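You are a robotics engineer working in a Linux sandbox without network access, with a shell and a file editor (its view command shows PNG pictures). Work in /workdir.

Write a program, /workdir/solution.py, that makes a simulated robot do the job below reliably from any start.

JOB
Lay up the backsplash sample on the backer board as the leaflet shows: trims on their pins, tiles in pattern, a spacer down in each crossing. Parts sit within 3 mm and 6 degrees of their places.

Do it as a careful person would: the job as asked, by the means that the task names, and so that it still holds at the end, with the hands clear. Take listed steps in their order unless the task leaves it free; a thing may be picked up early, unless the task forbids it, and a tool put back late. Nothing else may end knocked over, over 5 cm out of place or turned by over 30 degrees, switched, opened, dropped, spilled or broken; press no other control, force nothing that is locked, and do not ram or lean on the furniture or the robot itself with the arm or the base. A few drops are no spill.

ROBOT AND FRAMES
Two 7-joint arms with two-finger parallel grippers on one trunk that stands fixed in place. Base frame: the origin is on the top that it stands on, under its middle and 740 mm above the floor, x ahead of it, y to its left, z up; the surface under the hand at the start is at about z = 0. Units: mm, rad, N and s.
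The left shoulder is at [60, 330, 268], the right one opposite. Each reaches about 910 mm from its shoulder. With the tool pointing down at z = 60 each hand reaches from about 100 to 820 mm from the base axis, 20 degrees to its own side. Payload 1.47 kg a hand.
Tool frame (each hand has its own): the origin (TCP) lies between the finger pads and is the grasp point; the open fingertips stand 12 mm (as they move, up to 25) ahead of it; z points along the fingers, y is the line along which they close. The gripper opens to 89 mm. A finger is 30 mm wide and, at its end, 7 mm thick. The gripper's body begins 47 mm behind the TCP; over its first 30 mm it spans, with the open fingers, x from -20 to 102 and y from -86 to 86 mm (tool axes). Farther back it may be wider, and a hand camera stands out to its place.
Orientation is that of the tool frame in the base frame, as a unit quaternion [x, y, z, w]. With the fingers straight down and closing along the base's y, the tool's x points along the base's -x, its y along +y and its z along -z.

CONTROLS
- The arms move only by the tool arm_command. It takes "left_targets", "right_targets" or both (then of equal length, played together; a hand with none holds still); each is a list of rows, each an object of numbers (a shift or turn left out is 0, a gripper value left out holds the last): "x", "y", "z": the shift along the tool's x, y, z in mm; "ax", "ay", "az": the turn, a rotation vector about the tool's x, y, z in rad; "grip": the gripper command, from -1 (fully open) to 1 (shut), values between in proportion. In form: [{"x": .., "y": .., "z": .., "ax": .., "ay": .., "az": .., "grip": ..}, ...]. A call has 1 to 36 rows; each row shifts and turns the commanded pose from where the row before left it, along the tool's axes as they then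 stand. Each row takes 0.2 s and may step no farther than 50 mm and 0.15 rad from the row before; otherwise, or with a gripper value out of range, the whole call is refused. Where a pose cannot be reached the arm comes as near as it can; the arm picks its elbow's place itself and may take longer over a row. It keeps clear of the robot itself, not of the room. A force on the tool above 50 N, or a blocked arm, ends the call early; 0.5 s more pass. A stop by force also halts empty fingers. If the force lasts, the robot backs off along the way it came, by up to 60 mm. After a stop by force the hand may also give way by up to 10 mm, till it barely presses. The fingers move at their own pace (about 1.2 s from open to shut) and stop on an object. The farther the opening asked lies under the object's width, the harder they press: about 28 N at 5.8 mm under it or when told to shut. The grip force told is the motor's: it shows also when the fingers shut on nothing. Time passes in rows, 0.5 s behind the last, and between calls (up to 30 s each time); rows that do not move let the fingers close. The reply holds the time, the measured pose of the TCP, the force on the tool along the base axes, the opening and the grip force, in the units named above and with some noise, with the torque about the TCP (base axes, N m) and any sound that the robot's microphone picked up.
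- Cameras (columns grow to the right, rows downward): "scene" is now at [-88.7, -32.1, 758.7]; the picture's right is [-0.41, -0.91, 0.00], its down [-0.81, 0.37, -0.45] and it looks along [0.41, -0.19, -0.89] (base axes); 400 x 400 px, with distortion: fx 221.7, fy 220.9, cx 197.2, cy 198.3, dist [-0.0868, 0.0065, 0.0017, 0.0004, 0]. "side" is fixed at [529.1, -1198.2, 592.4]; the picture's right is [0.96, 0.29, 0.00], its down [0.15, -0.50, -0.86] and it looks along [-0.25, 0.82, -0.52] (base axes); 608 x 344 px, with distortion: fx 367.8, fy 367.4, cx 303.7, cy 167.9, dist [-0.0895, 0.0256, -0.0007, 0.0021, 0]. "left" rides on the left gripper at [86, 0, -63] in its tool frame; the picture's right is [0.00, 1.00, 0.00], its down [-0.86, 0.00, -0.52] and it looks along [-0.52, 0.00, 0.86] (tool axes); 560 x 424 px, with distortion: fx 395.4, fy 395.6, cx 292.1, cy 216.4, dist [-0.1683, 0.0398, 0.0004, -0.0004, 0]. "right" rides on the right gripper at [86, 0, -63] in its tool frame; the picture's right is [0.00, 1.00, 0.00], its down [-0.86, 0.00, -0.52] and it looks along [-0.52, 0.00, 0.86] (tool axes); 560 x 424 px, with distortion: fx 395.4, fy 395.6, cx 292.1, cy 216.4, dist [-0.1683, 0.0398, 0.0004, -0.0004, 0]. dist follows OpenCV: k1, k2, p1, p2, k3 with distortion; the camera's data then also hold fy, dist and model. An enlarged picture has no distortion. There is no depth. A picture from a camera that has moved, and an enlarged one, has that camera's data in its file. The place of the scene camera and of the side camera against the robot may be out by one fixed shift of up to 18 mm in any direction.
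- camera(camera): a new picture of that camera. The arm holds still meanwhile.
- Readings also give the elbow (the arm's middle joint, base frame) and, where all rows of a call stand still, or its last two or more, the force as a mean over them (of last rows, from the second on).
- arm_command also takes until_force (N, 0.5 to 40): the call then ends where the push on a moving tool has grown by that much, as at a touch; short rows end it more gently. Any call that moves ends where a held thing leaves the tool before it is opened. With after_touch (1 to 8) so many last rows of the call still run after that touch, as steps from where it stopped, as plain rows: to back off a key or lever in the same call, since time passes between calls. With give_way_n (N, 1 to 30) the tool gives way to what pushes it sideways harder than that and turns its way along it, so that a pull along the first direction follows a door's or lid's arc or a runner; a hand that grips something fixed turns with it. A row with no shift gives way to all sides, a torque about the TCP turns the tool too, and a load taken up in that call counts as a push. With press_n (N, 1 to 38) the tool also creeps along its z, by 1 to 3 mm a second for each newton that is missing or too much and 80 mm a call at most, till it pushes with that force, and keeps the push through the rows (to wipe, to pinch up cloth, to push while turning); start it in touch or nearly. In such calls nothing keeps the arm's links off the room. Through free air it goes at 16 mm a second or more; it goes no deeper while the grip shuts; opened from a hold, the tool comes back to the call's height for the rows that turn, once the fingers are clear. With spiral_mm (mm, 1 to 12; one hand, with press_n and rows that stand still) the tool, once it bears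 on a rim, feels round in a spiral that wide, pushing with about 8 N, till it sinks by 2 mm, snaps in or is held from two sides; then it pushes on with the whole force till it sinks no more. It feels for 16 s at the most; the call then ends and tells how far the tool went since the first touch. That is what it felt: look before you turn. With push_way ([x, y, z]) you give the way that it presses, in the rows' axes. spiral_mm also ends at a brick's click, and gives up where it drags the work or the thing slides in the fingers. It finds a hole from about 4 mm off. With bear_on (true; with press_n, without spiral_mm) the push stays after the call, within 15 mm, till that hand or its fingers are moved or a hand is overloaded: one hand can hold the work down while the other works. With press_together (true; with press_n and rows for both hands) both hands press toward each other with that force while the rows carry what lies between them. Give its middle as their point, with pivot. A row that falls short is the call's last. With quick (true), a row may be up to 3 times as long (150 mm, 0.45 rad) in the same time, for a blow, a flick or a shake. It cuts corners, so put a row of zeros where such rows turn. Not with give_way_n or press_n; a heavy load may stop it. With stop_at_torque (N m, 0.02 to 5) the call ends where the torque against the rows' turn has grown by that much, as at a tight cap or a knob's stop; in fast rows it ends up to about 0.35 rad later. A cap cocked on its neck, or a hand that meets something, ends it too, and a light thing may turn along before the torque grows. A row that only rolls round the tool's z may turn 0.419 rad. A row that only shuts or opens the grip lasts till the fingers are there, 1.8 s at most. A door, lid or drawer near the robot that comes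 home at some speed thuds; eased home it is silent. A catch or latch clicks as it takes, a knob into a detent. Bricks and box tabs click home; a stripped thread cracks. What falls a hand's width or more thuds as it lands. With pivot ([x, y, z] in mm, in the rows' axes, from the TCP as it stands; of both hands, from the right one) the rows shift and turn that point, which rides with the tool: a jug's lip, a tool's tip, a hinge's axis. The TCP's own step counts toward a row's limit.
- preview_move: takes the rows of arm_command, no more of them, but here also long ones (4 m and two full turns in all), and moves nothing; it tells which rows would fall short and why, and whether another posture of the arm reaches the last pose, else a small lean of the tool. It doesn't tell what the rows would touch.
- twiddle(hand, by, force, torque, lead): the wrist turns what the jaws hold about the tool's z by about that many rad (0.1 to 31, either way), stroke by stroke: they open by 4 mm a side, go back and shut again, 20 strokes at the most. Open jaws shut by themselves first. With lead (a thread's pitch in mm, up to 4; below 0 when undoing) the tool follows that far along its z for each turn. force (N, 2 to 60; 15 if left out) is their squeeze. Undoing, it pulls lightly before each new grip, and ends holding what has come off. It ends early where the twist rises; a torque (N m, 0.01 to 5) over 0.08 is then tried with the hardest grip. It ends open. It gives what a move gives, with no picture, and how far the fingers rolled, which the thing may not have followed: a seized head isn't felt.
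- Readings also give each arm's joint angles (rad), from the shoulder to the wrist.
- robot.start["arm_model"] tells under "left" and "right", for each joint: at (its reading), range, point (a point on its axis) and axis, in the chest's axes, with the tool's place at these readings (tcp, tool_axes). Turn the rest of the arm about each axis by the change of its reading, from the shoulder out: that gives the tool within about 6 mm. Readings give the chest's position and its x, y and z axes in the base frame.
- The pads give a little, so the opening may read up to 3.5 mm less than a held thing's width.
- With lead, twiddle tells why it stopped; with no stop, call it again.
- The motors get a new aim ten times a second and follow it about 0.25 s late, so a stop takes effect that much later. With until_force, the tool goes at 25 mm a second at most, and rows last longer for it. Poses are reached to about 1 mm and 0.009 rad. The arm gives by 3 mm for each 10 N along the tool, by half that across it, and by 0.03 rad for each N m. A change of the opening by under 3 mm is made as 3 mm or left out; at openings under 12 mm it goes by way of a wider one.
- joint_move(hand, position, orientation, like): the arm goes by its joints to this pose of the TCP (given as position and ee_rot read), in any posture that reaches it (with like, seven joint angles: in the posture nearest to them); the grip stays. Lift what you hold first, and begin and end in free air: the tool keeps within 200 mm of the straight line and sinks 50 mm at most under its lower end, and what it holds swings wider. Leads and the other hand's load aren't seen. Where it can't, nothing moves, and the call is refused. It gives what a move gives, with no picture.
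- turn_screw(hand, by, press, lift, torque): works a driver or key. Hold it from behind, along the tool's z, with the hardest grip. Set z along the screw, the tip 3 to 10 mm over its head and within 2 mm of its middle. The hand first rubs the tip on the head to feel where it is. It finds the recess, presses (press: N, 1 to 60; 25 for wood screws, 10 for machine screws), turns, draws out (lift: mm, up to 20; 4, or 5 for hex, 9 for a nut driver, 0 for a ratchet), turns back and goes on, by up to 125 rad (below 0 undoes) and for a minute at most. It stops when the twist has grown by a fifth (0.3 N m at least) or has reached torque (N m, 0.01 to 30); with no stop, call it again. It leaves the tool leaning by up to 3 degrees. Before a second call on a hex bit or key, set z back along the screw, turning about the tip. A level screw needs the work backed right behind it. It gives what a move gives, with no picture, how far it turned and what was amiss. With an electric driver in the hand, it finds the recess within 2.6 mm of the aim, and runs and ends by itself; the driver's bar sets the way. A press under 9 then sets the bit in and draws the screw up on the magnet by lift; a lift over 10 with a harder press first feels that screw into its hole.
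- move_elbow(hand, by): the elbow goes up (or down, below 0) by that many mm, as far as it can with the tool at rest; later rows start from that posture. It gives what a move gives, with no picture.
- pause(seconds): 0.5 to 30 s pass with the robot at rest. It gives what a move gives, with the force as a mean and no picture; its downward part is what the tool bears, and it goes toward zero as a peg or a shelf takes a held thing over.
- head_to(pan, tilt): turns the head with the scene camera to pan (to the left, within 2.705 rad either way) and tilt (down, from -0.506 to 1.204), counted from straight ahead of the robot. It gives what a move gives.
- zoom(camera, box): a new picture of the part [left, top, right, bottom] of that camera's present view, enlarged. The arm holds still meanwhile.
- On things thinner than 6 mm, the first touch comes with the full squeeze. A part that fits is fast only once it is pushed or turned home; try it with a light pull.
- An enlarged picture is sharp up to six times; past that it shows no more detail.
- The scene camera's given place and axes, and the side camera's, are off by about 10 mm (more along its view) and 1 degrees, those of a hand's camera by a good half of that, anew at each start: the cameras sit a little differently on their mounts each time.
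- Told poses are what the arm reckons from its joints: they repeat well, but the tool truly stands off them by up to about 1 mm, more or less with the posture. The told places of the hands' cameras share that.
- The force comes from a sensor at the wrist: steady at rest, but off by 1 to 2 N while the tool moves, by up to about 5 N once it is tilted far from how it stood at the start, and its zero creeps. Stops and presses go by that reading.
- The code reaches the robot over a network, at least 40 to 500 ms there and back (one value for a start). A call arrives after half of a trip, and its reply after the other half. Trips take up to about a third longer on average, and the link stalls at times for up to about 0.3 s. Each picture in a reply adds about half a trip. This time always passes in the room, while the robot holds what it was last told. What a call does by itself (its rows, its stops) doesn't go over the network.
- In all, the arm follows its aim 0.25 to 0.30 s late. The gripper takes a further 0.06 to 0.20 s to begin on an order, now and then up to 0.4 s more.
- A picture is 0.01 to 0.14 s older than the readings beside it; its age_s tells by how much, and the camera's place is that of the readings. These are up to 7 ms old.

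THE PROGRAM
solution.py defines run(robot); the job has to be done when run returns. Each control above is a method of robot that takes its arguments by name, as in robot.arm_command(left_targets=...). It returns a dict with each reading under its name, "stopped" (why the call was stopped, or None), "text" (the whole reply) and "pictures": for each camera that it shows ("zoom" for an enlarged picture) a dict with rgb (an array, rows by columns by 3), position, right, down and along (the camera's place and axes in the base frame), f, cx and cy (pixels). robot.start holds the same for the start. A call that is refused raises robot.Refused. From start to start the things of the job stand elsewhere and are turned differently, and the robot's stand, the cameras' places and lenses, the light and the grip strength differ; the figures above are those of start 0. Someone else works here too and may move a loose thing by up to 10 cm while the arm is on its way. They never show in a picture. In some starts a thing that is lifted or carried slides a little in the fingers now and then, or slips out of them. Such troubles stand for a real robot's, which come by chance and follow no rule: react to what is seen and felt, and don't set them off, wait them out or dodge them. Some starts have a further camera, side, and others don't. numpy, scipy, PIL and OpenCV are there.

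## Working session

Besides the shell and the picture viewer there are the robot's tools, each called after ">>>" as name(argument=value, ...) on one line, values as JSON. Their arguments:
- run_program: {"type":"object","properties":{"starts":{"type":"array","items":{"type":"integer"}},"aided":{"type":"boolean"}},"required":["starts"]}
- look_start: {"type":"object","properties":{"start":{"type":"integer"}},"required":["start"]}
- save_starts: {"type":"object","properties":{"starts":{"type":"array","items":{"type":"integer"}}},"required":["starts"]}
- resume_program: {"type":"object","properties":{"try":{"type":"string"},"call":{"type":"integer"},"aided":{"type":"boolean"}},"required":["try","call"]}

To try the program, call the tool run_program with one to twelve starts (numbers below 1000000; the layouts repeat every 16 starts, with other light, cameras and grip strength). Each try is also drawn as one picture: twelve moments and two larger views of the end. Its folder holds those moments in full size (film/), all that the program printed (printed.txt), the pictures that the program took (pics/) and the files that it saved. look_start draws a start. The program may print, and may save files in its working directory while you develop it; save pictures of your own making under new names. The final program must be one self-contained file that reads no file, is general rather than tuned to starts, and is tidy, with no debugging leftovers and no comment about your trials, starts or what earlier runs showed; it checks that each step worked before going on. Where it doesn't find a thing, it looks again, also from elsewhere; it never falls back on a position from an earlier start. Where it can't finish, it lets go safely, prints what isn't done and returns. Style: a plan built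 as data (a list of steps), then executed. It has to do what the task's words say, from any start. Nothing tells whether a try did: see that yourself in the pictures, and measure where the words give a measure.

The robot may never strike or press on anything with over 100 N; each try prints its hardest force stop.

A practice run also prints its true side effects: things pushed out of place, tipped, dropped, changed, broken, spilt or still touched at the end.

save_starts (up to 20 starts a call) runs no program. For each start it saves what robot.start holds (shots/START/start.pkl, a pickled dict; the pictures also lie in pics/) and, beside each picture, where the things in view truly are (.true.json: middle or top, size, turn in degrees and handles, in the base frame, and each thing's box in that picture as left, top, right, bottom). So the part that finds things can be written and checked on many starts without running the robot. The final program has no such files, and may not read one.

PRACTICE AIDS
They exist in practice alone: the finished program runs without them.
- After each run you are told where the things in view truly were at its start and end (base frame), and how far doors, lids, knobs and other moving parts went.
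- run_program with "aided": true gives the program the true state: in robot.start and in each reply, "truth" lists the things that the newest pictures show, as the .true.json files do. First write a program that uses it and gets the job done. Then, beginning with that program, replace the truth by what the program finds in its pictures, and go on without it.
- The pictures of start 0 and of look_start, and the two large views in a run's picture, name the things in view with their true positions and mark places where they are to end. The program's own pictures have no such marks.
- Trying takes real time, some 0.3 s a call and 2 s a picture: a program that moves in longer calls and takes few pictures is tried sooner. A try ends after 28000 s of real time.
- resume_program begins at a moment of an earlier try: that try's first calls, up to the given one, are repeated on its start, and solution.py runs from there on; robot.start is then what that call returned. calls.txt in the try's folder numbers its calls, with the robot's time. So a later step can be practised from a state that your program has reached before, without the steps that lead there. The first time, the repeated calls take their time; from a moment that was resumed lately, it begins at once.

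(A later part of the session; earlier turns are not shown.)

```bash
cd /workdir && ls && wc -l src/*.py && ls runs | tail -20 && ls dev
```

```text
dev
main.py
pics
runs
shots
solution.py
src
start0
  236 src/p1_geometry.py
  155 src/p2_things.py
  224 src/p3_vision.py
  241 src/p4_arm.py
  230 src/p5_mover.py
  398 src/p6_bench.py
  243 src/p7_handler.py
  262 src/p8_job.py
 1989 total
009_start103
010_start0
010_start100
010_start103
011_start103
012_start200
012_start201
012_start202
012_start203
012_start204
012_start205
012_start206
012_start207
013_start0
014_start0
015_start0
016_start208
016_start210
016_start211
016_start214
L
base.py
build.py
bundle0.py
cam.py
ed.py
fallen.py
hand_eval.py
holds.py
hook.py
job.py
kin0.py
note_eval.py
only_survey.py
place_stats.py
plan_test.py
probe.py
probe2.py
prop_data.py
sheet.py
show.py
t_kin.py
util.py
vis_eval.py
```

```bash
cd /workdir && cat src/p1*.py src/p2*.py
```

```text
"""Lay up the backsplash sample: two trims, twelve tiles and six spacers on the backer board.

The hand cameras find the board, the leaflet (an obstacle) and the loose parts, and are calibrated
on the board's own lines.  PLAN is then worked off step by step.  Every part is lined up with the
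board in one picture, set down by touch and looked at again before the next step begins.

Units are mm and rad.  Poses are 4 x 4 matrices, in the base frame unless said otherwise.
"""
import copy
import itertools
from dataclasses import dataclass, field, replace

import cv2
import numpy as np
from scipy.ndimage import gaussian_filter1d
from scipy.optimize import linprog
from scipy.spatial import ConvexHull
from scipy.spatial.transform import Rotation

# ------------------------------------------------------------------------------------ geometry

PI = np.pi
FINGERS_DOWN = np.diag([1.0, -1.0, -1.0, 1.0])


def pose(x=0.0, y=0.0, z=0.0, yaw=0.0):
    c, s = np.cos(yaw), np.sin(yaw)
    return np.array([[c, -s, 0, x], [s, c, 0, y], [0, 0, 1, z], [0, 0, 0, 1.0]])


def twist(change):
    """The pose given by a shift and a rotation vector."""
    result = np.eye(4)
    result[:3, :3] = cv2.Rodrigues(np.array(change[3:], float))[0]
    result[:3, 3] = change[:3]
    return result


def untwist(frame):
    return np.concatenate([frame[:3, 3], cv2.Rodrigues(frame[:3, :3])[0].ravel()])


def frame_of(position, axes):
    result = np.eye(4)
    result[:3, :3] = Rotation.from_matrix(np.transpose(axes)).as_matrix()
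    result[:3, 3] = position
    return result


def inverse(frame):
    return np.linalg.inv(frame)


def apply(frame, points):
    return np.asarray(points, float) @ frame[:3, :3].T + frame[:3, 3]


def heading(frame):
    return np.arctan2(frame[1, 0], frame[0, 0])


def level(frame):
    return pose(*frame[:3, 3], heading(frame))


def tilt(frame):
    return np.arccos(min(abs(frame[2, 2]), 1))


def raised(frame, by):
    return pose(z=by) @ frame


def at_height(frame, z):
    return raised(frame, z - frame[2, 3])


def wrap(angle, period=2 * PI):
    return (angle + period / 2) % period - period / 2


def pitched(angle):
    return twist([0, 0, 0, 0, angle, 0])


def turned_like(frame, model, period):
    """The frame, turned by whole periods to head as nearly as it can like the model."""
    turn = heading(model) - heading(frame)
    return frame @ pose(yaw=turn - wrap(turn, period))


def norm(vectors):
    return np.linalg.norm(vectors, axis=-1)


def unit(vectors):
    return vectors / np.maximum(norm(vectors), 1e-9)[..., None]


def apart(a, b):
    """The level distance between two poses."""
    return norm(a[:2, 3] - b[:2, 3])


def alike(a, b, distance, degrees):
    change = untwist(inverse(a) @ b)
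    return norm(change[:3]) < distance and norm(change[3:]) < np.radians(degrees)


def between(a, b, step, turn):
    """Poses on the straight way from a to b, the last being b, at most step and turn apart."""
    change = untwist(inverse(a) @ b)
    count = int(np.ceil(max(norm(change[:3]) / step, norm(change[3:]) / turn, 1e-6)))
    return [a @ twist(change * k / count) for k in range(1, count + 1)]


def lattice(xs, ys, zs):
    return np.array(list(itertools.product(xs, ys, zs)), float)


class Solid:
    """A convex body."""

    def __init__(self, corners):
        self.hull = ConvexHull(corners)
        self.planes = np.unique(self.hull.equations.round(5), axis=0)
        self.middle = (self.hull.max_bound + self.hull.min_bound) / 2
        self.half = (self.hull.max_bound - self.hull.min_bound) / 2
        self.frame = np.eye(4)
        self.depth = 1.0        # it hides a point if it is met within this share of the way there

    def at(self, frame):
        moved = copy.copy(self)
        moved.frame = frame @ self.frame
        return moved

    def grown(self, by):
        larger = copy.copy(self)
        larger.planes, larger.half = self.planes - (0, 0, 0, by), self.half + by
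        return larger

    def as_backdrop(self):
        """The body as one that also hides what is in front of it, by being of the same colour."""
        backdrop = copy.copy(self)
        backdrop.depth = np.inf
        return backdrop

    def distance(self, points):
        """How far the points lie from the body's bounding box."""
        local = apply(inverse(self.frame), points) - self.middle
        return norm(np.maximum(np.abs(local) - self.half, 0))

    def passage(self, starts, ends):
        """The share of their way at which rays enter the body; infinite where they miss it."""
        back = inverse(self.frame)
        starts = apply(back, starts)
        rate = (apply(back, ends) - starts) @ self.planes[:, :3].T
        cut = -(0.15 + self.planes[:, 3] + starts @ self.planes[:, :3].T) / np.where(rate == 0, 1e-9, rate)
        enter = np.where(rate < 0, cut, 0).max(axis=-1)
        return np.where(enter < np.where(rate >= 0, cut, np.inf).min(axis=-1), enter, np.inf)

    def hides(self, eye, points):
        return self.passage(eye, points) < self.depth

    def top(self, points):
        """The height of the body's upper side over or under the points; zero beside it."""
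        feet = points * (1, 1, 0)
        return np.maximum(100.15 - 100 * self.passage(feet + (0, 0, 100), feet), 0)


def block(*layers):
    """A body about the z axis from layers of (half length, half width, z)."""
    return Solid(np.vstack([lattice((-x, x), (-y, y), (z,)) for x, y, z in layers]))


def box(half_length, half_width, bottom, top):
    return block((half_length, half_width, bottom), (half_length, half_width, top))


def drum(*layers):
    """A round body about the z axis from layers of (radius, z)."""
    angles = np.arange(32) * PI / 16
    return Solid([(r * np.cos(a), r * np.sin(a), z) for r, z in layers for a in angles])


# A sketch is an array of marks by which a thing is recognised.  Each mark holds a point, the way
# its edge runs, the normals of the two faces that meet there, and a tint: weights on the logarithms
# of red, green and blue whose sum falls by about one across the edge, from the thing outward.

def stroke(a, b, normals, tint, step):
    a, b = np.array(a, float), np.array(b, float)
    count = max(1, round(norm(b - a) / step))
    return np.array([[a + (b - a) * (k + 0.5) / count, unit(b - a), *normals, tint]
                     for k in range(count)])


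def drawn_line(a, b, tint, step):
    return stroke(a, b, ((0, 0, 1), (0, 0, -1)), tint, step)


def placed_sketch(frame, sketch):
    moved = sketch.copy()
    moved[:, :4] = sketch[:, :4] @ frame[:3, :3].T
    moved[:, 0] += frame[:3, 3]
    return moved


def outline(solid, tint, step):
    hull, strokes = solid.hull, []
    for face, neighbours in enumerate(hull.neighbors):
        for corner, other in enumerate(neighbours):
            normals = hull.equations[[face, other], :3]
            if face < other and normals[0] @ normals[1] < 0.999:
                a, b = hull.points[np.delete(hull.simplices[face], corner)]
                strokes.append(stroke(a, b, normals, tint, step))
    return placed_sketch(solid.frame, np.concatenate(strokes))


@dataclass
class Model:
    """What a thing looks like: its sketch, and the bodies of it that may hide some of its marks."""
    sketch: np.ndarray
    bodies: tuple = ()


def rim_probes(half_length, half_width, inside, outside, step):
    """Pairs of points just inside and just outside a rectangle."""
    pairs = []
    for sign in (-1, 1):
        for x in np.linspace(inside - half_length, half_length - inside, round(2 * half_length / step)):
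            pairs.append([(x, sign * (half_width - inside)), (x, sign * (half_width + outside))])
        for y in np.linspace(inside - half_width, half_width - inside, max(3, round(2 * half_width / step))):
            pairs.append([(sign * (half_length - inside), y), (sign * (half_length + outside), y)])
    return np.array(pairs)


# -------------------------------------------------------------------------- the things and the plan

@dataclass(eq=False)
class Kind:
    """A sort of part.  Its frame lies in the middle of its underside, x along its length."""
    name: str
    body: Solid
    model: Model
    tint: np.ndarray
    hue: tuple                  # ranges of log(red / green) and log(green / blue) against grey
    width: float                # between the finger pads
    tip_height: float           # of the fingertips over its underside, when it is held
    shifts: tuple               # how far from its middle, toward the camera, it may be gripped
    probes: np.ndarray = None
    symmetry: float = PI
    sides: int = 2              # the number of ways round that the hand can take it
    leans: tuple = (0,)         # of the hand that takes it, about the line between the pads

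    @property
    def is_spacer(self):
        return self.probes is None

    @property
    def height(self):
        return 2 * self.body.half[2]

    def footprint(self, margin, z=0.0):
        """Points all over its underside, widened by the margin."""
        return lattice(*(np.linspace(-half, half, int(half / 3) + 2) for half in self.body.half[:2] + margin), (z,))


def tile_kind(name, width, tint, hue):
    half, tint = width / 2, np.array(tint)
    glaze = block((51.9, half - 0.1, 5.3), (51.9, half - 0.1, 7.9), (50.8, half - 1.2, 9))
    return Kind(name, box(52, half, 0, 9), Model(outline(glaze, tint, 3)), tint, hue, width, 0.6,
                (0, 15, -15, 30), rim_probes(52, half, 3, 5, 9))


def trim_kind():
    body, tint = box(98, 8, 0, 12), np.array([0, 3.0, -3.0])
    holes = [outline(drum((3.85, 11.9), (3.85, 12)).at(pose(x)), (-0.6, -0.6, 0), 1) for x in (-70, 70)]
    return Kind("trim", body, Model(np.concatenate([outline(body, tint, 3), *holes])), tint,
                ((0.0, 0.45), (0.39, 2.0)), 16, 1.2, (5, 20, 35), rim_probes(98, 8, 3, 13, 11))


def spacer_kind(name, body, lie, **grip):
    """A cross of blades under a flange and a knob.  The roll of a fallen one's blades is left open."""
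    blade, tint = block((11, 0.75, 0), (11, 1.5, 2.3), (11, 1.5, 9)), np.array([1.4, -1.4, 0])
    head = [drum((11, 9), (11, 10.5)), drum((7, 10), (7, 26.6), (5.6, 28))]
    cross = [blade, blade.at(pose(yaw=PI / 2))]
    drawn, plain = (head, [drum((11, 0), (11, 9))]) if tilt(lie) else (cross + head, [])
    model = Model(np.concatenate([outline(lump.at(lie), tint, 1) for lump in drawn]),
                  [lump.at(lie).as_backdrop() for lump in drawn + plain])
    return Kind(name, body, model, tint, ((0.55, 3.0), (-0.4, 0.4)), 14, **grip)


GREEN = tile_kind("green tile", 50, (-3.5, 3.5, 0), ((-0.7, -0.11), (0.03, 0.45)))
WHITE = tile_kind("white tile", 50, (0, 0, 2.2), ((-0.08, 0.07), (-0.1, 0.1)))
LINER = tile_kind("blue liner", 34, (-1.8, 0, 1.8), ((-1.5, -0.04), (-1.2, -0.14)))
TRIM = trim_kind()
SPACER = spacer_kind("spacer", box(11, 11, 0, 28), pose(),
                     tip_height=11.6, shifts=(0,), symmetry=PI / 2, sides=8, leans=(0, 0.22, -0.22))
ON_ITS_SIDE = pose(-2.75, 0, 10.67) @ pitched(1.815) @ pose(z=-10.5)        # on the rims of flange and knob
FALLEN = spacer_kind("fallen spacer", box(15.6, 11, 0, 24), ON_ITS_SIDE,
                     tip_height=1.2, shifts=(12.5,), symmetry=2 * PI, sides=1, leans=(-0.28,))
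RIGHTED = pose(9.5) @ pitched(0.35) @ pose(-9.5) @ inverse(ON_ITS_SIDE)     # let go like this, it rocks upright
KINDS = (GREEN, WHITE, LINER, TRIM, SPACER)

# The board's frame lies on the table under its middle, x along the batten and y away from it.
BOARD_TOP = 12.0
SLAB = block((185, 115, 0), (185, 115, 11), (184, 114, BOARD_TOP))
BATTEN = block((160, 9, 11), (160, 9, 18), (159.2, 8.2, 19)).at(pose(y=-104))
NOT_WOOD = np.array([-2.8, 0, 2.8])
WOOD_HUE = ((0.07, 0.26), (0.14, 0.36))
INK = np.array([-4.0, -4.0, -4.0])
BOARD_SKETCH = np.concatenate(
    [[mark for mark in outline(SLAB, NOT_WOOD, 5) if mark[0, 1] > -110 or abs(mark[0, 0]) > 165],
     [mark for mark in outline(BATTEN, -NOT_WOOD, 6) if mark[0, 1] > -97 or abs(mark[0, 0]) > 159]]
    + [drawn_line((-157, y, BOARD_TOP), (157, y, BOARD_TOP), INK, 4) for y in (-43, 11, 49, 103)]
    + [drawn_line((x, -88, BOARD_TOP), (x, 104, BOARD_TOP), INK, 4) for x in (-54, 54)])
BOARD_PROBES = np.array(
    [pair for pair in rim_probes(185, 115, 6, 14, 20) if pair[1, 1] > -115]
    + [[(x, -88), (x, -104)] for x in range(-150, 151, 20)]
    + [[(s * 174, y), (s * 146, y)] for s in (-1, 1) for y in (-101, -104, -107, -110)])

# The leaflet is a card that leans back on a foot; its frame lies in the middle of its lower edge.
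CARD = box(212, 150, -3, 0).at(twist([0, 75, 130, PI / 3, 0, 0]))
CARD_FOOT = box(213, 50, 0, 165).at(pose(y=150))
CARD_MODEL = Model(np.array([mark for mark in outline(CARD, NOT_WOOD, 8) if mark[0, 2] < 90]))
LEAFLET_SHAPE = Solid(np.vstack([lattice((-222, 222), (-8, 205), (-1,)), lattice((-222, 222), (145, 160), (272,))]))
LEAFLET_PROBES = np.array(
    [[(x, 7), (x, -7)] for x in range(-200, 201, 20)]
    + [[(s * 202, y), (s * 222, y)] for s in (-1, 1) for y in (3, 6, 9, 12)])

JOINT = 4.0
FINGER_ROOM = 15.0


@dataclass(frozen=True)
class Step:
    """One part and its place on the board."""
    name: str
    kind: Kind
    x: float
    y: float
    yaw: float = 0.0
    lead: float = 0.0           # a tile is set down this far out, for the finger, and pushed home
    then_check: bool = False    # whether the whole board is looked over after this step

    @property
    def place(self):
        return pose(self.x, self.y, BOARD_TOP, self.yaw)


def row(number, y, ends, middle, lead=FINGER_ROOM - JOINT):
    places = (("left", -108.2, ends), ("right", 108.2, ends), ("middle", 0, middle))
    return [Step(f"{side} {kind.name} of row {number}", kind, x, y, lead=lead) for side, x, kind in places]


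def checked(*steps):
    return [*steps[:-1], replace(steps[-1], then_check=True)]


PLAN = [
    Step("left trim", TRIM, -169.4, 3, PI / 2),
    Step("right trim", TRIM, 169.4, 3, PI / 2),
    *checked(*row(1, -69.9, ends=WHITE, middle=GREEN, lead=FINGER_ROOM),
             *row(2, -15.7, ends=GREEN, middle=WHITE),
             *row(3, 30.5, ends=LINER, middle=LINER),
             *row(4, 76.7, ends=WHITE, middle=GREEN)),
    *checked(*(Step(f"{side} spacer over row {number}", SPACER, x, y)
               for number, y in ((1, -42.8), (2, 11.4), (3, 49.6)) for side, x in (("left", -54), ("right", 54)))),
]


@dataclass(eq=False)
class Part:
    kind: Kind
    at: np.ndarray
    seen_from: float = np.inf   # the camera's distance when it was measured

    @property
    def solid(self):
        return self.kind.body.at(self.at)

    def may_be(self, kind, at):
        """Whether something of that kind at that pose has to be this part."""
        overlaps = self.solid.distance(at[:3, 3]) < 3 and abs((at - self.at)[2, 3]) < 3
        return kind.width == self.kind.width and (overlaps or apart(at, self.at) < 20)


class Setback(Exception):
    """Something did not go as meant; the step may be tried again."""
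```

```bash
cd /workdir && cat src/p3*.py src/p4*.py
```

```text
# -------------------------------------------------------------------------------------- vision

def spread(x, y, z, roll, pitch, yaw):
    """How far a guessed pose may be out, in mm and degrees."""
    return np.array([x, y, z, *np.radians([roll, pitch, yaw])])


def settle(errors, spreads, scale):
    """Robust least squares for changes that are expected to be within spreads of zero."""
    change = np.zeros(len(spreads))
    steps = np.eye(len(spreads)) * 1e-3
    for _ in range(4):
        now = errors(change * spreads)
        slope = np.array([errors((change + step) * spreads) - now for step in steps]).T * 1e3
        move = np.zeros(len(spreads))
        for _ in range(4):
            weighted = slope.T / (1 + ((now + slope @ move) / scale) ** 2) ** 2
            move = -np.linalg.solve(weighted @ slope + np.eye(len(spreads)), weighted @ now + change)
        change += move
        if np.abs(slope @ move).max(initial=0) < 0.5:
            break
    return change * spreads


def strongest(profiles, is_line, offsets, expected, reaches, least):
    """Where each profile falls (or, for a line, peaks) most within reach; not a number if nowhere."""
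    response = np.where(is_line[:, None], -gaussian_filter1d(profiles, 2.2, order=2) * 20,
                        -gaussian_filter1d(profiles, 2.0, order=1) * 7)
    before, peak, after = response[:, :-2], response[:, 1:-1], response[:, 2:]
    distance = np.abs(offsets[1:-1] - np.reshape(expected, (-1, 1))) / reaches[:, None]
    merit = np.minimum(peak, 1.2) * (1 - 0.4 * distance)
    merit *= (peak > least) & (peak >= before) & (peak > after) & (distance <= 1)
    best = np.arange(len(merit)), merit.argmax(axis=1)
    bend = np.minimum(before[best] - 2 * peak[best] + after[best], -1e-9)
    return np.where(merit[best] > 0, offsets[1:-1][best[1]] + 0.25 * (before[best] - after[best]) / bend, np.nan)


@dataclass
class Match:
    """The marks of a sketch that were found in a picture."""
    points: np.ndarray
    pixels: np.ndarray
    normals: np.ndarray
    in_view: int


@dataclass
class Fit:
    at: np.ndarray
    match: Match
    hits: int
    pinning: int                # the hits that would tell of a shift in the way that shows least

    @property
    def support(self):
        return self.hits / max(self.match.in_view, 1)

    @property
    def merit(self):
        return 2 * self.hits - self.match.in_view


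class Picture:
    """A hand camera's picture, with what is needed to measure in it."""

    def __init__(self, shot, arm):
        self.arm = arm
        self.rgb = shot["rgb"]
        self.told = frame_of(shot["position"], [shot["right"], shot["down"], shot["along"]])
        self.focal = np.array([shot["f"], shot.get("fy", shot["f"])])
        self.centre = np.array([shot["cx"], shot["cy"]])
        self.lens = shot.get("dist", np.zeros(5))
        self.tool = arm.tool
        self.fingers = [finger.at(arm.tool) for finger in finger_shapes(arm.opening)]
        self.logs = np.log(self.rgb.astype(np.float32) + 3)

    @property
    def camera(self):
        return self.told @ self.arm.mount

    @property
    def eye(self):
        return self.camera[:3, 3]

    def pixels(self, points, camera=None):
        local = apply(inverse(self.camera if camera is None else camera), points)
        depth = np.maximum(local[..., 2], 1e-3)
        x, y = np.clip(local[..., 0] / depth, -1.3, 1.3), np.clip(local[..., 1] / depth, -1.3, 1.3)
        k1, k2, p1, p2, k3 = self.lens
        r2 = x * x + y * y
        gain = 1 + r2 * (k1 + r2 * (k2 + r2 * k3))
        bent = [x * gain + 2 * p1 * x * y + p2 * (r2 + 2 * x * x),
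                y * gain + 2 * p2 * x * y + p1 * (r2 + 2 * y * y)]
        return np.stack(bent, axis=-1) * self.focal + self.centre

    def shows(self, points, solids=()):
        pixels, eye = self.pixels(points), self.eye
        shown = ((pixels > 4) & (pixels < np.array(self.rgb.shape[1::-1]) - 5)).all(axis=-1)
        for solid in (*self.fingers, *solids):
            shown[shown] = ~solid.hides(eye, points[shown])
        return shown

    def sample(self, pixels):
        pixels = pixels.astype(np.float32)
        return cv2.remap(self.logs, pixels[..., 0], pixels[..., 1], cv2.INTER_LINEAR,
                         borderMode=cv2.BORDER_REPLICATE)

    def tones(self, points):
        """The logarithms of the colours at the points, counted from the board's grey."""
        return self.sample(self.pixels(points)[None])[0] - self.arm.grey

    def match(self, model, at, reach, solids):
        """Look for the model's visible marks within reach of where they are expected."""
        marks, eye = placed_sketch(at, model.sketch), self.eye
        facing = np.einsum("nfk,nk->nf", marks[:, 2:4], eye - marks[:, 0]) > 0
        keep = facing[:, 0] != facing[:, 1]
        keep[keep] = self.shows(marks[keep, 0], solids)
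        for body in model.bodies:
            keep[keep] = ~body.at(at).hides(eye, marks[keep, 0])
        if not keep.any():
            return Match(np.zeros((0, 3)), np.zeros((0, 2)), np.zeros((0, 2)), 0)
        points, ways, first, second, tints = marks[keep].transpose(1, 0, 2)
        is_line = norm(first + second) < 1e-6
        outward = unit(np.cross(ways, points - eye))
        outward *= np.where(((first + second) * outward).sum(axis=1) < 0, -1, 1)[:, None]
        pixels = self.pixels(points)
        along = unit(self.pixels(points + 0.1 * ways) - pixels)
        normals = along[:, ::-1] * (-1, 1)
        per_mm = ((self.pixels(points + 0.1 * outward) - pixels) * normals).sum(axis=1) * 10
        normals *= np.sign(per_mm)[:, None]
        reaches = np.clip(reach * np.abs(per_mm), 1.5, 40)
        offsets = np.arange(-np.ceil(reaches.max()) - 4, np.ceil(reaches.max()) + 4.1, 0.5)
        across = pixels[:, None] + normals[:, None] * offsets[:, None]
        slide = along[:, None] * np.where(is_line, 1.6, 0.5)[:, None, None]
        colours = np.mean([self.sample(across + k * slide) for k in range(-2, 3)], axis=0)
        # Edges are picked in the logarithms, which do not mind the light, and placed in plain colours,
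        # where blur favours neither side.
        rough = strongest(np.einsum("nsk,nk->ns", colours, tints), is_line, offsets, 0, reaches, 0.28)
        rows = np.flatnonzero(np.isfinite(rough))
        middle = colours[rows, np.searchsorted(offsets, rough[rows])]
        plain = np.einsum("nsk,nk->ns", np.exp(colours[rows] - middle[:, None]), tints[rows])
        fine = strongest(plain, is_line[rows], offsets, rough[rows], np.full(len(rows), 2.0), 0.1)
        found = pixels[rows] + normals[rows] * np.where(np.isfinite(fine), fine, rough[rows])[:, None]
        return Match(model.sketch[keep, 0][rows], found, normals[rows], len(points))

    def errors(self, match, at, camera=None):
        return ((self.pixels(apply(at, match.points), camera) - match.pixels) * match.normals).sum(axis=1)

    def fit(self, model, guess, spreads, reach, solids=(), pivot=None):
        """The pose near the guess at which the model agrees best with the picture.

        The spreads hold in the axes of the pivot, which is the thing's own frame if left out.
        """
        pivot = guess if pivot is None else pivot
        rest = inverse(pivot) @ guess
        per_mm = self.focal[0] / norm(guess[:3, 3] - self.eye)
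        at = guess
        for width in (reach, reach / 2, reach / 4, 1.0):
            match = self.match(model, at, max(width, 1.0), solids)
            change = settle(lambda c: self.errors(match, pivot @ twist(c) @ rest),
                            spreads, max(1.2, width * per_mm))
            at = pivot @ twist(change) @ rest
        hit, *shifted = [np.abs(self.errors(match, at @ shift)) < max(1.4, 0.5 * per_mm)
                         for shift in (pose(), pose(x=3), pose(y=3))]
        return Fit(at, match, hit.sum(), min((hit & ~still).sum() for still in shifted))


def has_hue(tones, hue):
    (least_red, most_red), (least_yellow, most_yellow) = hue
    red, yellow = tones[..., 0] - tones[..., 1], tones[..., 1] - tones[..., 2]
    return (red > least_red) & (red < most_red) & (yellow > least_yellow) & (yellow < most_yellow)


class TopView:
    """A picture as seen from straight above, on the plane z, in cells of the given size."""

    def __init__(self, picture, z, cell, solids):
        eye, way = picture.eye, picture.camera[:3, 2]
        half = 1.15 * (eye[2] - z)
        middle = eye + way * (z - eye[2]) / way[2]
        steps = np.arange(-half, half, cell)
        self.cell = cell
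        self.points = middle + np.stack(np.meshgrid(steps, steps, [0.0], indexing="ij"), axis=-1)[:, :, 0]
        self.valid = picture.shows(self.points, solids)
        self.tones = cv2.GaussianBlur(picture.sample(picture.pixels(self.points)), (0, 0), 0.8)
        self.tones -= picture.arm.grey

    def scan(self, probes, tint, seeds, yaws, least):
        """Poses, best first, at which the tint falls between the probes' points, with their scores."""
        margin = int(norm(probes).max() / self.cell) + 2
        values = np.pad(np.where(self.valid, self.tones @ tint, np.nan), margin, constant_values=np.nan)
        stride, values = values.shape[1], values.ravel().astype(np.float32)
        cells = np.argwhere(seeds)
        cells = cells[cells.sum(axis=1) % 2 == 0]
        if not len(cells):
            return []
        starts = ((cells + margin) @ (stride, 1))[:, None]
        scores = []
        for yaw in yaws:
            offsets = np.rint(probes @ pose(yaw=yaw)[:2, :2].T / self.cell).astype(int) @ (stride, 1)
            fall = np.clip(values[starts + offsets[:, 0]] - values[starts + offsets[:, 1]], 0, 1)
            scores.append(np.where(np.isnan(fall), 0.15, fall).mean(axis=1))
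        best_yaw, scores = np.argmax(scores, axis=0), np.max(scores, axis=0)
        points, found = self.points[cells[:, 0], cells[:, 1]], []
        while scores.max() > least:
            best = scores.argmax()
            at = pose(*points[best, :2], 0, yaws[best_yaw[best]])
            found.append((at, scores[best]))
            scores[(np.abs(apply(inverse(at), points)[:, :2]) < np.abs(probes).max(axis=(0, 1))).all(axis=1)] = 0
        return found

    def guesses(self, kind):
        """Rough poses of the parts of a kind."""
        coloured = (has_hue(self.tones, kind.hue) & self.valid).astype(np.uint8)
        if kind.probes is not None:
            window = round(30 / self.cell)
            seeds = cv2.blur(coloured.astype(np.float32), (window, window)) > 0.3
            yaws = np.arange(0, PI, 3.6 / kind.body.half[0])
            return [at for at, _ in self.scan(kind.probes, kind.tint, seeds, yaws, 0.52)]
        count, labels = cv2.connectedComponents(coloured)
        blobs = [self.points[labels == label] for label in range(1, count)]
        return [pose(*blob.mean(axis=0)[:2]) for blob in blobs if 180 < len(blob) * self.cell ** 2 < 2200]


# ---------------------------------------------------------------------------------------- arms

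WIDEST = 88.9
FINGER_THICKNESS = 7.7
WRIST_LENGTH = 247.0                # from the TCP back to the sixth joint
UPRIGHT_WRIST = 0.0
FLIPPED_WRISTS = (2.8, -2.8)        # angles of the fifth joint with which the hand gets close to its base
HEAD_POST = (box(56, 38, 0, 125).at(pose(-30)), box(62, 35, 0, 860).at(pose(-70)))


def fingertip(opening):
    """How far the fingertips stand ahead of the TCP."""
    return np.interp(opening, (0, 15, 33, 50, 67, 89), (24.6, 25.6, 25.3, 23.5, 20, 13))


def finger_shapes(opening):
    """The two fingers in the tool's frame, a little larger than they are."""
    tip = fingertip(opening)
    layers = ((12, 10, tip + 1.5), (17, 17, tip - 14), (17, 32, -47))
    return [Solid(np.vstack([lattice((-x, x), side * (opening / 2 + np.array([-1.2, y])), (z,))
                             for x, y, z in layers])) for side in (-1, 1)]


def hand_balls(opening):
    """Balls (x, y, z, radius) in the tool's frame that fill the gripper and its camera."""
    tip, y = fingertip(opening), opening / 2
    finger = [(x, y + 4, tip - 4, 4) for x in (-9, -3, 3, 9)]
    finger += [(x, y + 7, tip - 24, 9) for x in (-7, 7)]
    finger += [(0, y + 13, tip - 48, 19), (0, y + 18, -62, 24), (0, 22, -105, 38)]
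    body = [(86, 0, -68, 23), (84, 0, -80, 20), (55, 0, -90, 28), (-40, 0, -96, 24), (-40, 0, -114, 24),
            (0, -48, -172, 16), (0, 0, -150, 42), (0, 0, -195, 42), (0, 0, -247, 48)]
    return np.array([(x, side * y, z, r) for x, y, z, r in finger for side in (-1, 1)] + body)


class Arm:
    """One arm: its kinematics, its latest readings and its moves."""

    def __init__(self, robot, side):
        self.robot, self.side = robot, side
        model = robot.start["arm_model"][side]
        chest = frame_of(robot.start["chest position"], robot.start["chest axes"])
        self.zero, self.limits = np.array(model["at"]), np.array(model["range"])
        self.pivots = apply(chest, model["point"])
        self.axes = unit(np.array(model["axis"]) @ chest[:3, :3].T)
        self.tool_at_zero = chest @ frame_of(model["tcp"], model["tool_axes"])
        self.screws = np.zeros((7, 4, 4))
        self.screws[:, :3, :3] = np.cross(np.eye(3), self.axes[:, None])
        self.screws[:, :3, 3] = np.cross(self.pivots, self.axes)
        self.base = self.pivots[0, :2]
        self.sense = np.sign(self.axes[0, 2])
        self.column = np.array([(*self.base, 30 + 40 * k, r) for k, r in enumerate((90, 90, 78, 76, 72, 64, 56))])
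        self.column_shape = drum((70, -1), (66, 40), (62, 330)).at(pose(*self.base))
        self.mount = np.eye(4)                          # the camera's true place from its told one
        self.grey = np.log([118, 110, 98])              # the board as this camera shows it
        self.board = None                               # the board as this arm reckons it
        self.read(robot.start)
        self.aim = self.tool                            # the commanded pose, which rows go on from
        self.rest = self.angles                         # its posture while the other arm works

    # Kinematics.

    def links(self, angles):
        turn = (np.asarray(angles) - self.zero)[..., None, None]
        frames = np.eye(4) + np.sin(turn) * self.screws + (1 - np.cos(turn)) * (self.screws @ self.screws)
        for k in range(1, 7):
            frames[..., k, :, :] = frames[..., k - 1, :, :] @ frames[..., k, :, :]
        return frames

    def joint_places(self, frames):
        return np.einsum("...kij,kj->...ki", frames[..., :3, :3], self.pivots) + frames[..., :3, 3]

    def tool_at(self, angles):
        return self.links(angles)[..., 6, :, :] @ self.tool_at_zero

    def solve(self, goal, angles, still=()):
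        """The nearest joint angles that reach the goal without moving the joints named in still."""
        angles = np.array(angles, float)
        for _ in range(30):
            frames = self.links(angles)
            tool = frames[6] @ self.tool_at_zero
            error = np.concatenate([(goal - tool)[:3, 3] / 300,
                                    cv2.Rodrigues(goal[:3, :3] @ tool[:3, :3].T)[0].ravel()])
            if norm(error) < 1e-3:
                return angles
            axes = np.einsum("kij,kj->ki", frames[:, :3, :3], self.axes)
            slope = np.hstack([np.cross(axes, tool[:3, 3] - self.joint_places(frames)) / 300, axes])
            slope[list(still)] = 0
            move = slope @ np.linalg.solve(slope.T @ slope + 1e-4 * np.eye(6), error)
            angles += move * min(1, 0.4 / np.abs(move).max())
        return None

    def allows(self, angles):
        return angles is not None and (np.abs(angles - self.limits.mean(axis=1))
                                       < np.ptp(self.limits, axis=1) / 2 - 0.025).all()

    def polar(self, frame):
        x, y = frame[:2, 3] - self.base
        return np.hypot(x, y), np.arctan2(y, x)

    def polar_pose(self, radius, bearing, z, yaw):
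        x, y = self.base + radius * np.array([np.cos(bearing), np.sin(bearing)])
        return pose(x, y, z, yaw) @ FINGERS_DOWN

    def posture(self, goal, wrist):
        """Joint angles for the goal with the elbow up and the fifth joint at the given angle."""
        bearing = self.polar(goal)[1]
        roll = wrap(self.sense * (bearing - heading(goal)) + wrist)
        bend = 1.2 if wrist == UPRIGHT_WRIST else -0.5
        angles = self.solve(goal, (self.sense * bearing, 0, 0, 2.0, wrist, bend, roll), still=(4,))
        if angles is not None:
            angles[6] = wrap(angles[6])
        return angles if self.allows(angles) else None

    def track(self, path, angles):
        """The postures that the arm goes through along a path, or None if it cannot."""
        postures = []
        for goal in path:
            free = self.solve(goal, angles)
            angles = free if self.allows(free) else self.solve(goal, angles, still=(4,))
            if not self.allows(angles):
                return None
            postures.append(angles)
        return np.array(postures)

    def paths(self, start, end, angles):
        """Ways for the tool between two poses, swinging round the arm's base where they are long."""
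        (r0, b0), (r1, b1) = self.polar(start), self.polar(end)
        roll = wrap(angles[6] + self.sense * (b1 - b0 - heading(end) + heading(start))) - angles[6]
        turn = b1 - b0 - self.sense * roll
        if apart(start, end) < 190 and abs(turn) < 0.8:
            yield between(start, end, 30, 0.14)
            return
        for middle in ((r0 + r1) / 2, r0, r1, 200, 450, 620):
            length = np.hypot(abs(r0 - middle) + abs(r1 - middle), max(r0, r1, middle) * (b1 - b0))
            shares = np.linspace(0, 1, int(max(length / 26, abs(turn) / 0.135)) + 2)[1:-1]
            radii = r0 * (1 - shares) ** 3 + 3 * middle * shares * (1 - shares) + r1 * shares ** 3
            yield [self.polar_pose(radius, b0 + (b1 - b0) * (3 - 2 * share) * share ** 2,
                                   start[2, 3] + (end - start)[2, 3] * share, heading(start) + turn * share)
                   for radius, share in zip(radii, shares)] + [end]

    def link_balls(self, postures):
        """Balls (x, y, z, radius) along the upper arm and the forearm."""
        frames = self.links(postures)
        places = self.joint_places(frames)
        shoulder, elbow, wrist = places[..., 1, :], places[..., 3, :], places[..., 5, :]
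        way = frames[..., 4, :3, :3] @ self.axes[4]
        knee = wrist - way * ((wrist - elbow) * way).sum(axis=-1, keepdims=True)
        housing = 38 * frames[..., 1, :3, :3] @ self.axes[1]
        centres = [shoulder + (elbow - shoulder) * share for share in (0.5, 0.75, 1)]
        centres += [shoulder + (elbow - shoulder) * share + side * housing for share in (0, 0.25) for side in (-1, 1)]
        centres += [knee + (wrist - knee) * share for share in np.linspace(0, 1, 7)]
        radii = np.broadcast_to(np.repeat([70, 58], 7)[:, None], (*shoulder.shape[:-1], 14, 1))
        return np.concatenate([np.stack(centres, axis=-2), radii], axis=-1)

    # Readings and moves.

    def read(self, reply):
        turn = Rotation.from_quat(reply[f"{self.side}_ee_rot"]).as_matrix()
        self.tool = frame_of(reply[f"{self.side}_position"], turn.T)
        self.angles = np.array(reply[f"{self.side}_joint angles"])
        self.opening = reply[f"{self.side}_width"]
        self.stopped = reply["stopped"]

    def rows(self, path):
        steps = [untwist(inverse(a) @ b) for a, b in zip([self.aim, *path], path)]
        return [dict(zip(("x", "y", "z", "ax", "ay", "az"), map(float, step))) for step in steps]

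    def follow(self, stops, step=42.0, opening=None, **options):
        """Move the tool straight from stop to stop.  Tells whether it got to the last one."""
        path = [self.aim]
        for stop in stops:
            path += between(path[-1], stop, step, 0.145)
        for first in range(1, len(path), 36):
            part = path[first:first + 36]
            rows = self.rows(part)
            if opening is not None:
                rows[0]["grip"] = self.grip_value(opening)
            self.read(self.robot.arm_command(**{f"{self.side}_targets": rows}, **options))
            if not self.stopped and not alike(part[-1], self.tool, 3, 1.7):      # it may still be on its way
                self.read(self.robot.pause(seconds=1))
            if self.stopped or not alike(part[-1], self.tool, 3, 1.7):
                self.take_up_aim([self.aim, *part])
                return False
            self.aim = part[-1]
        return True

    def take_up_aim(self, path):
        """After a stop, the commanded pose lies on the path as far as the tool got."""
        dense = [goal for a, b in zip(path, path[1:]) for goal in between(a, b, 0.5, 0.005)]
        gaps = [norm(untwist(inverse(goal) @ self.tool) * (1, 1, 1, 100, 100, 100)) for goal in dense]
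        self.aim = dense[np.argmin(gaps)] if min(gaps) < 2.5 else self.tool

    def go(self, *stops, **options):
        if not self.follow(stops, **options):
            raise Setback(f"the {self.side} hand did not get where it was sent")

    def go_exactly(self, goal):
        """Go to the goal, and make up for it if the tool comes to rest beside it."""
        self.go(goal)
        off = self.tool[:2, 3] - goal[:2, 3]
        if norm(off) > 0.6:
            self.aim = pose(*off * 0.7) @ self.aim
            self.go(goal)

    def feel_down(self, by, force, slowly=3):
        """Lower the tool, the last bit slowly, till it meets something.  Tells how far short of by it stopped."""
        goal = raised(self.aim, -by)
        path = between(self.aim, raised(goal, min(slowly, by - 0.5)), 3.5, 1)
        self.follow(path + between(path[-1], goal, 1.51, 1), step=3.6, until_force=force)
        return self.tool[2, 3] - goal[2, 3]

    @staticmethod
    def grip_value(opening):
        return float(np.clip(1 - 2 * opening / WIDEST, -1, 1))

    def set_opening(self, opening):
        self.read(self.robot.arm_command(**{f"{self.side}_targets": [{"grip": self.grip_value(opening)}]}))

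    def reaches(self, legs):
        """Ask the robot whether it can take the tool along the legs of a route."""
        path, ends = sum(legs, []), np.cumsum([len(leg) for leg in legs]) - 1
        picks = np.union1d(ends, np.linspace(0, ends[-1], 37 - len(legs)).round().astype(int))
        reply = self.robot.preview_move(**{f"{self.side}_targets": self.rows([path[k] for k in picks])})
        return "fall short" not in reply["text"]

    def swing(self, angles, goal):
        """Go by the joints to the goal, in the given posture.  Tells whether that worked."""
        turn = Rotation.from_matrix(goal[:3, :3]).as_quat()
        try:
            self.read(self.robot.joint_move(hand=self.side, position=goal[:3, 3].tolist(),
                                            orientation=turn.tolist(), like=np.asarray(angles).tolist()))
        except self.robot.Refused:
            return False
        arrived = not self.stopped and norm((self.tool - goal)[:3, 3]) < 3
        self.aim = goal if arrived else self.tool
        return arrived and np.abs(self.angles - angles).max() < 0.5

    def picture(self):
        return Picture(self.robot.camera(camera=self.side)["pictures"][self.side], self)
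```

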